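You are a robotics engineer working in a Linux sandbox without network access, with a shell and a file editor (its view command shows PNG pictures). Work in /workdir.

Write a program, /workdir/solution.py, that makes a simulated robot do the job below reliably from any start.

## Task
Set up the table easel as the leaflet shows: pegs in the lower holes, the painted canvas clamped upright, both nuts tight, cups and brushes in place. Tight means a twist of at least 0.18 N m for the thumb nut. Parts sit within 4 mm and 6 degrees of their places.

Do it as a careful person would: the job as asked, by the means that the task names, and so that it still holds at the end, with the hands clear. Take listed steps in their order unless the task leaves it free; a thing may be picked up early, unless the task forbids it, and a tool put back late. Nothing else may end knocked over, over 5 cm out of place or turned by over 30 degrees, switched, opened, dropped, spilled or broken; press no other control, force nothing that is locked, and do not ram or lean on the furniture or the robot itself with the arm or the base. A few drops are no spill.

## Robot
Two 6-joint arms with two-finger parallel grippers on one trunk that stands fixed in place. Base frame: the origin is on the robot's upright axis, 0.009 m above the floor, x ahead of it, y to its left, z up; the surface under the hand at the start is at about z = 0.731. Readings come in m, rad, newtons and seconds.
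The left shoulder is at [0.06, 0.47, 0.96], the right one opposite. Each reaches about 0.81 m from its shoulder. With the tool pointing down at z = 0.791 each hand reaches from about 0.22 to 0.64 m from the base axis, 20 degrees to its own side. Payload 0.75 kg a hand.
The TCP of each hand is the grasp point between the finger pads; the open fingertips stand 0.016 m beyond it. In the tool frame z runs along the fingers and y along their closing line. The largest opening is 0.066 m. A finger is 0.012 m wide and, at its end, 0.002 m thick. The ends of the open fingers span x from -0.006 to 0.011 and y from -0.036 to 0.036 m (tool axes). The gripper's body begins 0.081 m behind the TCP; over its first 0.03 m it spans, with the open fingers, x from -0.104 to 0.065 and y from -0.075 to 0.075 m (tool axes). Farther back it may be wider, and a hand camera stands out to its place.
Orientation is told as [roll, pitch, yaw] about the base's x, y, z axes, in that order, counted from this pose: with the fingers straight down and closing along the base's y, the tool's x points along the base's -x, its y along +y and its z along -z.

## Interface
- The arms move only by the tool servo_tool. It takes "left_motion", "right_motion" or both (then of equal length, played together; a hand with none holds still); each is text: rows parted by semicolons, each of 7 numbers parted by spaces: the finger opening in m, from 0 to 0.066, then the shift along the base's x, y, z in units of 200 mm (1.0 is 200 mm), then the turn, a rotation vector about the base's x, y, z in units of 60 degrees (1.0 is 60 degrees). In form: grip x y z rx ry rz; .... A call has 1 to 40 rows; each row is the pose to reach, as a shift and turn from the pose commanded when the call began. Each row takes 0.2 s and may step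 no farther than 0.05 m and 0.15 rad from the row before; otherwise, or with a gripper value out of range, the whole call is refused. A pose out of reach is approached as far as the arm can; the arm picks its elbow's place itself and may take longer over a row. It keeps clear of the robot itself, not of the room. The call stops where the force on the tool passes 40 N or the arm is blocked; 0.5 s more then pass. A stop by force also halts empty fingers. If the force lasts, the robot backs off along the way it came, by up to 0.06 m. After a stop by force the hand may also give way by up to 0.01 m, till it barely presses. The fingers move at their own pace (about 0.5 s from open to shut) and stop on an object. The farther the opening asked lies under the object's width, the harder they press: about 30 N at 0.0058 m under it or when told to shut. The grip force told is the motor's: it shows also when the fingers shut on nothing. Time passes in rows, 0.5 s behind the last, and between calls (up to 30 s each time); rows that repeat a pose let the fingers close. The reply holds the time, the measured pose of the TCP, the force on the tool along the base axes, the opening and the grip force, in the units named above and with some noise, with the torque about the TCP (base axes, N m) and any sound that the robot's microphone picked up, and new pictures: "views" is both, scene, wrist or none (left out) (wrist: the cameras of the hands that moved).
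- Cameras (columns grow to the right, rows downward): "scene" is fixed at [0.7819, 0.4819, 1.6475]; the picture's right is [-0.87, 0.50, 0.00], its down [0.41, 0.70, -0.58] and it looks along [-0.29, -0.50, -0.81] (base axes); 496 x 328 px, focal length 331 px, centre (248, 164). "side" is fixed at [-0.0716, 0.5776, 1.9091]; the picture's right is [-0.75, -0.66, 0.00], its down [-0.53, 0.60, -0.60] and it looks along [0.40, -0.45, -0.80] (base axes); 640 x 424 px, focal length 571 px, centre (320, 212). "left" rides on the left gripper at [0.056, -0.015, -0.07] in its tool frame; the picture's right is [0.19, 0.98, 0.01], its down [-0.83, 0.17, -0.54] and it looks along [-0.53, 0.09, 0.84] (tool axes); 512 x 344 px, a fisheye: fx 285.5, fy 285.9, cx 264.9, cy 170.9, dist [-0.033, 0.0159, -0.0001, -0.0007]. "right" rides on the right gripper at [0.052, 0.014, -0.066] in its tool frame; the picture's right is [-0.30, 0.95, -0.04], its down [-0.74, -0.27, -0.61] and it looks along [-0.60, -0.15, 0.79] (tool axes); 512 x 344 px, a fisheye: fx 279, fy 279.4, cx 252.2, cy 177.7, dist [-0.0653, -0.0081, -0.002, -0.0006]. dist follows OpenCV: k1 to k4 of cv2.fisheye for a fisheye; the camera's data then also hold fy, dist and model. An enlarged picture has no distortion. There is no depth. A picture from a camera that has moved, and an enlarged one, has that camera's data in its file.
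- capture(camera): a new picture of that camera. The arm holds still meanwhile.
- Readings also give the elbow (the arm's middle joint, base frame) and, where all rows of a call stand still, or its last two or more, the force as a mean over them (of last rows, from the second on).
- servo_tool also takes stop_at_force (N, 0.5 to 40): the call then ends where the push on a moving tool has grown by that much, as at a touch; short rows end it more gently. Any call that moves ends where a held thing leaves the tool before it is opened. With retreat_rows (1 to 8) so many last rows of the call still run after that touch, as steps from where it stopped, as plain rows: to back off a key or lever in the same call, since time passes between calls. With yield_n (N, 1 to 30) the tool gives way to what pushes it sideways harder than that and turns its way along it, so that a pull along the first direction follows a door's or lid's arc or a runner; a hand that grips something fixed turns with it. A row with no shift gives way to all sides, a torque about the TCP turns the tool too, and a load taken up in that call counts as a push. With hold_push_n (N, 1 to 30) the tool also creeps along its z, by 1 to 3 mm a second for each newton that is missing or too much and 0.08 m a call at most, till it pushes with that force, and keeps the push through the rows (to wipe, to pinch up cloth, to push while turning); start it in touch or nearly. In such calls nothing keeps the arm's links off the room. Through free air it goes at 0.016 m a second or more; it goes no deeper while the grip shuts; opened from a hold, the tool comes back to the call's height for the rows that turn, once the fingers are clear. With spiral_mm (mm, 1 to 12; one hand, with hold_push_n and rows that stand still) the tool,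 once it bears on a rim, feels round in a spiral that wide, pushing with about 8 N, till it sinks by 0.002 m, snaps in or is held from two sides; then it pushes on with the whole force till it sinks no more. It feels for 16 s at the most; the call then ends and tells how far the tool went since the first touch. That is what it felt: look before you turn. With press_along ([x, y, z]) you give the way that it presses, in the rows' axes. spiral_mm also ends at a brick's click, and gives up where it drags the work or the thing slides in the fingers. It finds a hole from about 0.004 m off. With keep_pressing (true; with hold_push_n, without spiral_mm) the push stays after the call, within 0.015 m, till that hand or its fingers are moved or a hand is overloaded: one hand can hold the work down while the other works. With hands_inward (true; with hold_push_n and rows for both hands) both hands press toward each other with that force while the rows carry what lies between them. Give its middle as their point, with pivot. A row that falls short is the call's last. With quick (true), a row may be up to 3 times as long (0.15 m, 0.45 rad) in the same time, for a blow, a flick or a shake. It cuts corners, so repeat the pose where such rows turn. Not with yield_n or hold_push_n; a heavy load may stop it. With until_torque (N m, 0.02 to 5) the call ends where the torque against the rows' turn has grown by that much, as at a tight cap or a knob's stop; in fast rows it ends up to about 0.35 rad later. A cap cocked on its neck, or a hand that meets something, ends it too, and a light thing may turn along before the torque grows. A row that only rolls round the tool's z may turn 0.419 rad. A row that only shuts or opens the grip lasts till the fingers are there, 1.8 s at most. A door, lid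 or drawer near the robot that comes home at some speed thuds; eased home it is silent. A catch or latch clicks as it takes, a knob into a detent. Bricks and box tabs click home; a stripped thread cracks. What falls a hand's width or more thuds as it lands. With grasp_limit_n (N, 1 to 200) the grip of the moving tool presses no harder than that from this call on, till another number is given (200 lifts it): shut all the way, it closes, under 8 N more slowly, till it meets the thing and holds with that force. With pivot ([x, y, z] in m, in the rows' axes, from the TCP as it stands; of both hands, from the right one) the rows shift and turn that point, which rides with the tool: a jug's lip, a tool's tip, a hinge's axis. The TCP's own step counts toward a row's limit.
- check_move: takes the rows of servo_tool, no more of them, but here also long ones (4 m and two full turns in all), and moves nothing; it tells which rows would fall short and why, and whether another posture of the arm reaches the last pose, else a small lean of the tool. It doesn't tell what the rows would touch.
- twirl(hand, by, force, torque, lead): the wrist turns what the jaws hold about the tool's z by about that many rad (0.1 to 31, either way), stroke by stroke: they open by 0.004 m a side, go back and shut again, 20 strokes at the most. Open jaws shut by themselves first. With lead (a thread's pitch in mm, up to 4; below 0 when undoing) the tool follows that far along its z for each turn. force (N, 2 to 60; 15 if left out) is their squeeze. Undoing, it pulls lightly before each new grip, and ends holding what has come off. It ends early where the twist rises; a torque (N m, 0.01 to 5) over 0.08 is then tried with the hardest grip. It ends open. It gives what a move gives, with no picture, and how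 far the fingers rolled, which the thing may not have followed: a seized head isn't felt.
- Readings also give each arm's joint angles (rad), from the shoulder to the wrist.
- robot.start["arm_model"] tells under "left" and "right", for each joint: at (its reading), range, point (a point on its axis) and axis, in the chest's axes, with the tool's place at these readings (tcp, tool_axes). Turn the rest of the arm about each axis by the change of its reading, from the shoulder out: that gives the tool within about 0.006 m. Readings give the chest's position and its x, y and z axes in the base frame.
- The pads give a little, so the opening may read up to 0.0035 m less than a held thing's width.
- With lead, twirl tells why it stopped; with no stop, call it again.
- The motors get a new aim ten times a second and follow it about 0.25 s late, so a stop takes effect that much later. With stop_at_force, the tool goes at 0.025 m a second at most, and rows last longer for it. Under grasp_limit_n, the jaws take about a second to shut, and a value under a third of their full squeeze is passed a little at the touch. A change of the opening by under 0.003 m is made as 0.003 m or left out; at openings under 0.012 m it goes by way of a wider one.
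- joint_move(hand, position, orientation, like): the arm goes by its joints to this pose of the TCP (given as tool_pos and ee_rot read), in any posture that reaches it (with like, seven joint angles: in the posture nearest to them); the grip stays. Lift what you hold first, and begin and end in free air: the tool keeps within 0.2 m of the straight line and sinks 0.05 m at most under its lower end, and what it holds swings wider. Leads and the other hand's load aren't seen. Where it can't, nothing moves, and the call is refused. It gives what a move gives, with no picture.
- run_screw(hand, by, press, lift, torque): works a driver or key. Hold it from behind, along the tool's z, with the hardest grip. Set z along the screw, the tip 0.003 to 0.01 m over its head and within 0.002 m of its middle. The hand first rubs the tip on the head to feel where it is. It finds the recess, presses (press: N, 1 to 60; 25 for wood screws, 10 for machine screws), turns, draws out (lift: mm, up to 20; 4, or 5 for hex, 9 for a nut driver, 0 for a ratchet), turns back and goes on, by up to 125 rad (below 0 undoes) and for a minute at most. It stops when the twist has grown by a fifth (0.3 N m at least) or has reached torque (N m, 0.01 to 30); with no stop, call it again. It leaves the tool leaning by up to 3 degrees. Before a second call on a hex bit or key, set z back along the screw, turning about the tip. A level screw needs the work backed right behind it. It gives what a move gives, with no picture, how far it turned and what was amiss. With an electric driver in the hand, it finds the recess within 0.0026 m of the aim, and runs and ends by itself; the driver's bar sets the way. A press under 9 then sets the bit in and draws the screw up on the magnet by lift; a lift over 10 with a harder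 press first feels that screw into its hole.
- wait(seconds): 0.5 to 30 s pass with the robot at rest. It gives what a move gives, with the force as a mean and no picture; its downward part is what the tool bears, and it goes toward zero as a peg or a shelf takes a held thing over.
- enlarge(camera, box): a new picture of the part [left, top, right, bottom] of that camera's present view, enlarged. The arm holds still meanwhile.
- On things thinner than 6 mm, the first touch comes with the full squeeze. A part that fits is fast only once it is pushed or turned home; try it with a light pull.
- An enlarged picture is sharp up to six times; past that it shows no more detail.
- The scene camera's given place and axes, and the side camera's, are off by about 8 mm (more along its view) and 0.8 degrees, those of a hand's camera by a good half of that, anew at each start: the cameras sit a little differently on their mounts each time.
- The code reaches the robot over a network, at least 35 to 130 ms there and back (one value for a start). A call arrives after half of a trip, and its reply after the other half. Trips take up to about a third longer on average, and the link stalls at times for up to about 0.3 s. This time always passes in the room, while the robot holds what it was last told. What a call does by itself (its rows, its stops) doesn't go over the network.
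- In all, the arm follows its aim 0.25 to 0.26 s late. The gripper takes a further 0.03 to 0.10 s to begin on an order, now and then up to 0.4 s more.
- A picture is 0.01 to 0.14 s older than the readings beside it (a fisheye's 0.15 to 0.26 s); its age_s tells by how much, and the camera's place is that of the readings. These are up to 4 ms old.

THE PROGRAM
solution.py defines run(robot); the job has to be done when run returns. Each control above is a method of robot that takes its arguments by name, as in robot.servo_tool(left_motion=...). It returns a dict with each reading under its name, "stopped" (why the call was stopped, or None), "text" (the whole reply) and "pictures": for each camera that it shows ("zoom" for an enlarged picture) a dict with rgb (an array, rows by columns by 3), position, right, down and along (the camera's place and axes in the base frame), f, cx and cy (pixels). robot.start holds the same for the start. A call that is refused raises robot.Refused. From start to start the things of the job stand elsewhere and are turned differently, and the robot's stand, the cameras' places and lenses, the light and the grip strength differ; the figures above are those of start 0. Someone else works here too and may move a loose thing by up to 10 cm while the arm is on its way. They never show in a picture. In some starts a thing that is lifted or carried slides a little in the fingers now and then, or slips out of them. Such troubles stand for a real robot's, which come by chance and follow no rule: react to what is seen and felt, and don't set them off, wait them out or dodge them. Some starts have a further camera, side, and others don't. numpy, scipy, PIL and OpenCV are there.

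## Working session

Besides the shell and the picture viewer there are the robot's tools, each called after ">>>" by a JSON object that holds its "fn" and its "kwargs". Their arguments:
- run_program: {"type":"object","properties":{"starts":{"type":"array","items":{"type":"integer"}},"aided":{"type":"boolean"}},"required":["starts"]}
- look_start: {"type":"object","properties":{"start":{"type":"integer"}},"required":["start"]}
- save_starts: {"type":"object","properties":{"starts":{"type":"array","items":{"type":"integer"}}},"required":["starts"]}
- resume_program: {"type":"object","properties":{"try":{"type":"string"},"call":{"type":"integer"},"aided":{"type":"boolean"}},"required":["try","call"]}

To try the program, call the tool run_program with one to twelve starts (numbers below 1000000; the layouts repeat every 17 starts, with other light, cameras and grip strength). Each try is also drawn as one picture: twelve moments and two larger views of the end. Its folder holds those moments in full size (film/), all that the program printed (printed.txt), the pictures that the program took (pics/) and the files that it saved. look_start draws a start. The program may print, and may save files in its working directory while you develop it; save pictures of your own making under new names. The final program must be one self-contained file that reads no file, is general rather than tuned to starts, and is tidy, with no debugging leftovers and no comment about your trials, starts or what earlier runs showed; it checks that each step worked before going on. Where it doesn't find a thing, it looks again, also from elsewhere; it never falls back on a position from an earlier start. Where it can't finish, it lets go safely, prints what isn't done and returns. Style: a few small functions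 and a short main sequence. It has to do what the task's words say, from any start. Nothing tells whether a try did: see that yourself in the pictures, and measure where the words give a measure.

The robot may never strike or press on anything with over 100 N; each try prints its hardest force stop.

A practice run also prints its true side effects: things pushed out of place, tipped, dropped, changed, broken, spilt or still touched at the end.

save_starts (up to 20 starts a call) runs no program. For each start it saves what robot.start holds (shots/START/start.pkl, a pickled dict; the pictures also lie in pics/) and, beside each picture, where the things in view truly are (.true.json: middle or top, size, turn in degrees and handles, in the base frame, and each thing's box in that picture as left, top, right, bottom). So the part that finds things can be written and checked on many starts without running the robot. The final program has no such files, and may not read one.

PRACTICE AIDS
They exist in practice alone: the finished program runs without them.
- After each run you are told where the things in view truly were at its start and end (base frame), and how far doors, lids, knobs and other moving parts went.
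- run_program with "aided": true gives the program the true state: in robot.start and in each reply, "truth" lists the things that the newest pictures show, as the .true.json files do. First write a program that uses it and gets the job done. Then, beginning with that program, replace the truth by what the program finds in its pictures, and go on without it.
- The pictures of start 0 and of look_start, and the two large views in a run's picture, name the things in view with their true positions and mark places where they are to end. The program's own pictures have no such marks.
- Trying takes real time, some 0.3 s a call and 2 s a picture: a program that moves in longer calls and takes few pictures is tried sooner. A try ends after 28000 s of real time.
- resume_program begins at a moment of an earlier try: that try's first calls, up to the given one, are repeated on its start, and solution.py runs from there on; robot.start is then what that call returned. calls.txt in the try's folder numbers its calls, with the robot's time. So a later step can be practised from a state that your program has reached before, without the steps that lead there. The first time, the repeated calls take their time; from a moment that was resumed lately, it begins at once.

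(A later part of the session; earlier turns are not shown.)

```bash
cd /workdir && cat src/f_bench.py src/g_search.py
```

```text
# ---------------------------------------------------------------- the bench

class Trouble(Exception):
    """A step did not work out."""


TABLE_GUESS = 0.742
OVERVIEWS = [((0.36, 0.10, 0.42), (0.40, 0.0)), ((0.30, 0.08, 0.40), (0.33, -0.03)), ((0.38, 0.16, 0.40), (0.46, 0.03))]


def slab(low, high, at=np.eye(4)):
    return Thing("furniture", Shape().solid(np.divide(low, MM), np.divide(high, MM)), at)


def surroundings(mat):
    """What stands round the mat: the table, the wall, a cloth and the leaflet."""
    return [slab((-0.21, -0.7, -0.3), (0.7, 0.9, -0.006), mat), slab((-0.8, -1, -0.3), (0.7, -0.65, 1), mat),
            slab((0.16, -0.7, -0.1), (0.45, -0.42, 0.1), mat),
            slab((0, -0.2, -0.1), (0.2, 0.27, 0.31), mat @ hinge(1, 25 * DEG, (0.185, 0, -0.006)))]


class Seat(Thing):
    """Where a part goes on the base. It comes down its own z by depth (mm); mark is what it has to meet."""

    def __init__(self, name, base, at, depth, mark=BASE, play=2.5, leans=(0,), aside=0):
        super().__init__(name, SHAPES[name], at)
        self.holder, self.depth, self.mark, self.play, self.leans = base, depth * MM, mark, play * MM, np.array(leans) * DEG
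        self.mark_name = "base" if mark is BASE else "upright"
        self.hover = np.array([0, -aside, depth + 14]) * MM


def mm(x, y, z, axes=None):
    return pose(np.array([x, y, z]) * MM, axes)


def leaflet_steps(base):
    feet = [socket @ mm(0, 0, SOCKET_FLOOR) for socket in SOCKETS]
    middle = feet[0] @ mm(60, 0, 0)
    posts = [Shape().join(SHAPES["upright"], foot) for foot in feet]
    both = Shape().join(posts[0], np.eye(4)).join(posts[1], np.eye(4))
    peg = mm(0, 9, PEG_HOLES[0], turn(X * 90 * DEG))
    return [*(Seat("upright", base, foot, 35.4, play=1.4) for foot in feet),
            Seat("cross rail", base, middle @ mm(0, 0, 35.4), STUD_TIP - 35.4, both),
            *(Seat("peg", base, foot @ peg, 16, post, play=1.4) for foot, post in zip(feet, posts)),
            Seat("ledge", base, middle @ mm(0, -10, 65.5), STUD_TIP - 65.5, both),
            Seat("canvas", base, middle @ mm(0, -14, 78.5), 7, both, leans=(2, 6, 10), aside=10),
            Seat("clamp", base, middle @ mm(0, -6.5, 172.5), STUD_TIP - 172.5, both),
            Seat("head rail", base, middle @ mm(0, 0, SHOULDER), STUD_TIP - SHOULDER, both),
            *(Seat("nut", base, foot @ mm(0, 0, SHOULDER + 12), STUD_TIP - SHOULDER - 12, post) for foot, post in zip(feet, posts)),
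            *(Seat("cup", base, mm(*place, PLATE - 10), 10, play=1.4) for place in CUP_PLACES),
            *(Seat(name, base, mm(*place, PLATE - 16), 16, play=1.4) for name, place in BRUSH_PLACES.items())]


class Bench:
    """Both arms and what is known of the things before them."""

    def __init__(self, robot):
        reply = dict(robot.start)
        self.arms = [Arm(robot, name, reply) for name in ("left", "right")]
        self.floor = TABLE_GUESS
        self.unexplored = [slab((0.2, -1, 0), (1, 1, self.floor + 0.15)), slab((0.5, -1, 0), (1, 1, self.floor + 0.26)),
                           slab((0.15, -1, 0), (1, -0.56, 2))]
        self.furniture = [slab((-0.3, -0.7, 0), (0.2, 0.7, 0.84))]
        self.base = self.mat = None
        self.things, self.sightings = [], []
        self.chance = np.random.default_rng(0)

    def other(self, arm):
        return self.arms[arm is self.arms[0]]

    def arm_for(self, thing):
        """The arm on a thing's side, with the other one out of its way."""
        arm = self.arms[int(thing.pose[1, 3] < 0)]
        self.park(self.other(arm))
        return arm

    def hand(self, arm):
        """Spheres that fill the hand and what it holds."""
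        loads = [placed(shape_beads(thing.shape), thing.local) for thing in self.things if thing.holder is arm]
        return np.vstack([hand_beads(arm, arm.opening)] + loads)

    def body(self, arm):
        return arm_beads(arm, arm.joints, hand_beads(arm, arm.reading("width")))

    def obstacles(self, arm):
        things = [thing for thing in self.things if thing.holder is not arm]
        return Obstacles(things + self.furniture + self.unexplored, self.body(self.other(arm)))

    def round_about(self, part):
        return Obstacles([thing for thing in self.things if thing is not part] + self.furniture)

    def stands(self, name):
        """Places on the base where a small part can be set down to be taken anew."""
        if name == "peg":
            return [Seat(name, self.base, mm(*place, PLATE - 16), 16) for place in BRUSH_PLACES.values()]
        return [Seat(name, self.base, mm(0, y, PLATE), 0) for y in (-56, 56) if name in ("nut", "cup")]

    def go(self, arm, joints):
        path = route(arm, joints, self.obstacles(arm), self.hand(arm))
        if path is None or not arm.travel(path):
            raise Trouble(f"the {arm.name} arm found no free way")

    def park(self, arm):
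        joints = arm.solve(pose((0.27, 0.04 + 0.48 * arm.side, self.floor + 0.34), TOOL_DOWN))
        if abs(joints - arm.joints).max() > 0.3:
            self.go(arm, joints)

    def overview(self, arm):
        """Wide pictures of the middle of the table, from high up."""
        self.park(self.other(arm))
        views = []
        for eye, target in OVERVIEWS:
            mirror, up = np.array([1, arm.side, 1]), Z * self.floor
            self.go(arm, arm.solve(sighting_pose(arm, eye * mirror + up, np.r_[target, 0] * mirror + up)))
            views.append(arm.picture())
        return views

    def zoom(self, arm, points):
        arm.lens.pose = arm.pose @ arm.mount
        view = arm.picture(box_around(arm.lens, points))
        for sphere in self.body(self.other(arm)):
            radius = 1.2 * view.focus[0] * sphere[3] / norm(sphere[:3] - view.pose[:3, 3])
            cv2.circle(view.free, np.clip(view.pixels(sphere[:3]), -9999, 9999).astype(int).tolist(), int(radius), 0, -1)
        if self.mat:
            self.balance(view)
        return view

    def balance(self, view):
        """Take the mat's colour, as this camera shows it, as the view's measure for colours."""
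        places = carry(self.mat.pose, np.mgrid[-160:161:8, -390:391:8, 0:1].reshape(3, -1).T * MM)
        pixels = view.pixels(places[Obstacles(self.things).gap(np.insert(places, 3, 0, 1)[:, None]) > 0.015])
        pixels = pixels[view.shows(pixels)]
        if len(pixels) > 300:
            view.arm.casts.append(np.median(chroma(sample(view.blurred(1), pixels)), 0))
        view.cast = np.median(view.arm.casts or [view.cast], 0)

    def look(self, arm, points, subjects=(), earlier=(), steep=0.4):
        """An enlarged picture of some points, from a place with a free sight that differs from the earlier views'."""
        target, count = points.mean(0), 6000
        outward = unit(self.chance.normal(size=(count, 3)) + 2 * steep * Z)
        far = 0.13 + 0.26 * self.chance.uniform(size=count) ** 2
        eyes = target + outward * (far[:, None] + 0.4 * norm(np.ptp(points, axis=0)))
        joints = arm.solve(sighting_pose(arm, eyes, target, self.chance.uniform(-np.pi, np.pi, count)))
        cost = norm((joints - arm.joints) * (1, 1, 1, 0.4, 0.5, 0.3)) + 25 * np.maximum(far - 0.2, 0)
        cost += 8 * np.maximum(steep - outward[:, 2], 0) / (1.4 - steep)
        for view in earlier:
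            cost += 4 * (outward @ unit(view.pose[:3, 3] - target)) ** 4
        near = np.flatnonzero(leeway(joints) > 0.08)
        near = near[cost[near].argsort()]
        near = near[self.obstacles(arm).gap(arm_beads(arm, joints[near], self.hand(arm))) > 0.025][:120]
        if not len(near):
            raise Trouble(f"the {arm.name} camera has no place to look from")
        rays = points[:, None] + np.geomspace(0.06, 1, 16)[:, None] * (eyes[near, None, None] - points[:, None])
        covers = Obstacles([thing for thing in self.things if thing not in subjects] + self.furniture, self.body(self.other(arm)))
        hidden = (covers.gap(np.insert(rays, 3, 0, -1)) < 2 * MM).mean(1)
        self.go(arm, joints[near[(cost[near] + 6 * hidden).argmin()]])
        return self.zoom(arm, points)

    def look_twice(self, arm, points, subjects):
        first = self.look(arm, points, subjects)
        return [first, self.look(arm, points, subjects, [first])]

    def refit(self, thing, views, spread, about=None, reach=5 * MM, tries=1):
        """Fit a thing anew in some views, with the other things as what may hide it; from other guesses if need be."""
        covers = [(other.shape, other.pose) for other in self.things
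                  if other is not thing and norm(other.pose[:3, 3] - thing.pose[:3, 3]) < 0.3] + [(MAT, shifted(self.mat.pose, -Z * 2 * MM))]
        about = thing.pose if about is None else about
        best = Fit(views, thing.shape, thing.pose, spread, about, covers, reach, 0.5 * MM)
        for _ in range(tries - 1):
            if best.support > 0.72:
                break
            guess = about @ nudged(np.eye(4), self.chance.normal(size=6) * spread * 1.5) @ inverse(about) @ thing.pose
            fit = Fit(views, thing.shape, guess, spread, about, covers, 2 * reach, 0.5 * MM)
            fit = Fit(views, thing.shape, fit.pose, spread, about, covers, reach, 0.5 * MM)
            if fit.support > best.support + 0.05:
                best = fit
        return best

    def register(self, views, seat, part):
        """Shift the views' cameras so that each sees the seat's mark just where the model has it."""
        covers = [(thing.shape, thing.pose) for thing in self.things if thing is part or thing.name != seat.mark_name]
        for view in views:
            fit = Fit([view], seat.mark, self.base.pose, [0.002, 0.002, 0.0005] + [1e-4] * 3, view.pose, covers, 4 * MM)
            if fit.support > 0.4:
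                view.pose = shifted(view.pose, self.base.pose[:3, 3] - fit.pose[:3, 3])

    def find_base(self, arm):
        """Make sure where the base stands now."""
        for attempt in range(3):
            view = self.look(arm, self.base.corners(0.02 + 0.04 * attempt) * (1, 1, 0) + Z * (self.floor + 0.03), [self.base])
            fit = self.refit(self.base, [view], ON_TABLE)
            if fit.support < 0.6:
                found = search_base(view, self.base.pose[:3, 3], 0.13, yaw_of(self.base.pose) + np.arange(-30, 31, 2) * DEG)
                self.base.pose = flat_pose(*found.pose[:2, 3], self.base.pose[2, 3], yaw_of(found.pose))
                fit = self.refit(self.base, [view], ON_TABLE)
            if fit.support > 0.6:
                self.base.pose = fit.pose
                return
        raise Trouble("the base is not to be seen")

    def sight_base(self, view, span):
        """Fit the base in a view and keep the result for the calibration."""
        fit = search_base(view, self.base.pose[:3, 3], span, yaw_of(self.base.pose) + np.arange(-6, 7, 2) * DEG)
        if fit.support > 0.62 and fit.count > 330:
            self.sightings.append((view, inverse(view.pose) @ fit.pose, fit.knowledge))

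    def calibrate(self):
        self.base.pose = calibrate(self.arms, self.sightings, self.base.pose)
        self.floor = self.base.pose[2, 3] - FEET * MM
        for view, _, _ in self.sightings:
            view.pose = view.arm.camera_for(view.told_joints)

    def varied_postures(self, arm, count):
        """Postures that differ as much as they can and all show the base."""
        chance, target = np.random.default_rng(1), carry(self.base.pose, (0, 0, 0.03))
        tools = [sighting_pose(arm, target + unit(chance.normal(size=3) * 0.8 + Z) * chance.uniform(0.28, 0.33),
                               target + self.base.pose[:3, 0] * chance.uniform(-0.04, 0.04), chance.uniform(-np.pi, np.pi))
                 for _ in range(1500)]
        joints = arm.solve([tool for tool in tools if tool[2, 2] < -0.3])
        joints = joints[leeway(joints) > 0.1]
        joints = joints[self.obstacles(arm).gap(arm_beads(arm, joints, self.hand(arm))) > 0.04]
        chosen, weights = [arm.joints], (2, 2, 2, 1, 1.5, 0.5)
        for _ in range(count):
            chosen.append(joints[cdist(joints * weights, np.array(chosen) * weights).min(1).argmax()])
        return sorted(chosen[1:], key=lambda q: q[5])

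    def survey(self):
        """Find the base, and calibrate the arms by looking at it from many sides."""
        views = self.overview(self.arms[0]) + self.overview(self.arms[1])
        fit = max((search_base(view, np.array([0.45, 0, self.floor]), 0.25, np.arange(0, 360, 3) * DEG)
                   for view in views[::2]), key=lambda fit: fit.support ** 2 * min(fit.count, 600))
        self.base = Thing("base", BASE, fit.pose)
        for view in views:
            self.sight_base(view, 0.06)
        self.calibrate()
        corners = np.array([(x, y, 0.02) for x in (-0.15, 0.15) for y in (-0.08, 0.08)])
        for arm in self.arms[::-1]:
            self.park(self.other(arm))
            for joints in self.varied_postures(arm, 5):
                self.go(arm, joints)
                self.sight_base(self.zoom(arm, carry(self.base.pose, corners)), 0.03)
                self.calibrate()
        self.furnish([view for view, _, _ in self.sightings])

    def furnish(self, views):
        fit = search_mat(views, self.floor)
        if fit.support < 0.4:
            raise Trouble("the project board is not to be seen")
        self.mat, self.things = Thing("mat", MAT, fit.pose), [self.base]
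        self.furniture = [self.mat] + self.furniture + surroundings(fit.pose)
        self.unexplored = [slab((-0.2, -0.6, 0), (0.4, 0.5, 0.125), fit.pose), slab((0.02, -0.2, 0), (0.4, 0.25, 0.24), fit.pose)]
        for view in views * 2:
            self.balance(view)

    def scan(self, places):
        """Overlapping pictures of the table round some places, from above."""
        views = []
        for place in sorted(places, key=lambda place: -place[1]):
            square = slab((-0.11, -0.11, 0), (0.11, 0.11, 0), pose((*place, self.floor + 0.02)))
            views.append(self.look(self.arm_for(square), square.corners(0), self.things + self.furniture, views[-1:], steep=0.93))
        return views


# ---------------------------------------------------------------- finding the parts

SURE, LIKELY = 0.7, 0.5         # scores of a fit


def colouring(views, shape, at):
    """From 0 to 1: whether the views show a shape's colour where it would be."""
    if shape.tint is None:
        return 1
    seen = []
    for view in views:
        pixels = view.pixels(carry(at, shape.spots))
        seen += list(likeness(chroma(sample(view.blurred(1), pixels[view.shows(pixels)])) - view.cast, shape.tint))
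    return min(1.7 * sum(seen) / (len(seen) + 1), 1)


def lies(name):
    """The ways a part can rest on a level top, the usual one first."""
    rolls = {"upright": (0, 90), "canvas": (0, 90), "ledge": (0, 90, 180, 270), "clamp": (0, 90, 180, 270),
             "peg": (0, 105, 180), "nut": (0, 90, 180), "cup": (0, 90, 180)}.get(name, (0, 90))
    poses = [pose(axes=turn(X * roll * DEG)) for roll in rolls] + [hinge(1, np.pi / 2)] * (name == "upright")
    return [shifted(at, -Z * carry(at, SHAPES[name].rows[:, :3])[:, 2].min() * (at[2, 2] < 1)) for at in poses]


def best_views(views, thing, count=4):
    points = carry(thing.pose, thing.shape.rows[::5, :3])
    detail = [view.shows(view.pixels(points)).mean() * view.focus[0] / norm(points[0] - view.pose[:3, 3]) for view in views]
    return [views[k] for k in np.argsort(detail)[-count:]]


def judge(bench, thing, views, tries):
    """Fit a thing to the views, and tell how well they bear it out."""
    tilt = 0.15 if thing.name in ("nut", "cup") else 0.012
    about = pose(carry(thing.pose, thing.shape.spots.mean(0)) if thing.shape.tint else thing.pose[:3, 3])
    fit = bench.refit(thing, views, [0.004, 0.004, 0.002, tilt, tilt, 0.03 if thing.name in RAILS + ("canvas",) else 0.15], about, tries=tries)
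    thing.pose = fit.pose
    return fit.support * fit.count / (fit.count + 10) * colouring(views, thing.shape, fit.pose)


def likeliest(bench, grid, name, ways):
    """The best match for a part among the free places of a grid: its score and the part."""
    places = np.insert(grid.places, [2, 2], [bench.floor + 0.011, 0], 2)
    free = Obstacles(bench.things + bench.furniture[1:]).gap(places[..., None, :]) > 4 * MM
    free &= carry(inverse(bench.mat.pose), places[..., :3])[..., 0] > -0.205
    found = []
    for lie in ways:
        lying = Shape().join(SHAPES[name], lie)
        period = 360 / len(spins(name)) if abs(lie[2, 2]) > 0.9 else 360
        scores, yaws = grid.match(lying, bench.floor, np.arange(0, period, min(15, 0.3 / norm(lying.rows[:, :2]).max())) * DEG)
        for cell in grid.peaks(scores * free, 3, 0.02):
            for spin in {"ledge": (0, 180), "clamp": (0, 180), "upright": (0, 90)}.get(name, (0,)):
                thing = Thing(name, SHAPES[name], flat_pose(*grid.places[cell], bench.floor, yaws[cell] + spin * DEG) @ lie)
                found.append((judge(bench, thing, best_views(grid.views, thing), 1) + 0.3 * scores[cell], thing))
    thing = max(found, key=lambda entry: entry[0])[1]
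    return judge(bench, thing, best_views(grid.views, thing), 10), thing


def turn_face_forward(canvas, views):
    """The painted face is the one that is not plain."""
    vote = 0
    for view in views:
        facing_side = unit(carry(inverse(canvas.pose), view.pose[:3, 3]))[1]
        face = np.mgrid[-66:67:4, 6:7, 20:93:4].reshape(3, -1).T * (1, np.sign(facing_side), 1) * MM
        pixels = view.pixels(carry(canvas.pose, face))
        colours = chroma(sample(view.blurred(1), pixels[view.shows(pixels)]))
        if len(colours) and abs(facing_side) > 0.2:
            vote += facing_side * len(colours) * np.sign(np.median(norm(colours - np.median(colours, 0))) - 0.07)
    if vote > 0:
        canvas.pose = canvas.pose @ hinge(2, np.pi)


def search(bench, names, views, middle, span, any_way=False):
    """Add the named parts to the bench where the views show them; look closer where in doubt. Tells the rest."""
    grid, missing = Grid(views, middle[:2] - span, middle[:2] + span, 2 * MM), []
    for name in names:
        score, thing = likeliest(bench, grid, name, lies(name)[:None if any_way else 1])
        bench.things.append(thing)
        if 0.25 < score < SURE:
            score = judge(bench, thing, bench.look_twice(bench.arm_for(thing), thing.corners(0.015), [thing]), 10)
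        if score < LIKELY:
            missing.append(bench.things.pop().name)
        elif name == "canvas":
            turn_face_forward(thing, views)
    return missing


def scan_table(bench):
    places = [carry(bench.mat.pose, (x, y, 0))[:2] for y in np.linspace(-0.42, 0.36, 6) for x in (-0.14, 0, 0.14)]
    return bench.scan(places)


def take_stock(bench, names):
    """Find the loose parts, the large ones first. Those that stay hidden are looked for again when they are needed."""
    names = sorted(names, key=lambda name: -sum(half.prod() for _, half in SHAPES[name].boxes))
    views = [view for view, _, _ in bench.sightings]
    for any_way in (False, True):
        if names:
            views += scan_table(bench)
            names = search(bench, names, views, bench.mat.pose[:3, 3], (0.3, 0.56), any_way)
    bench.unexplored = []
```

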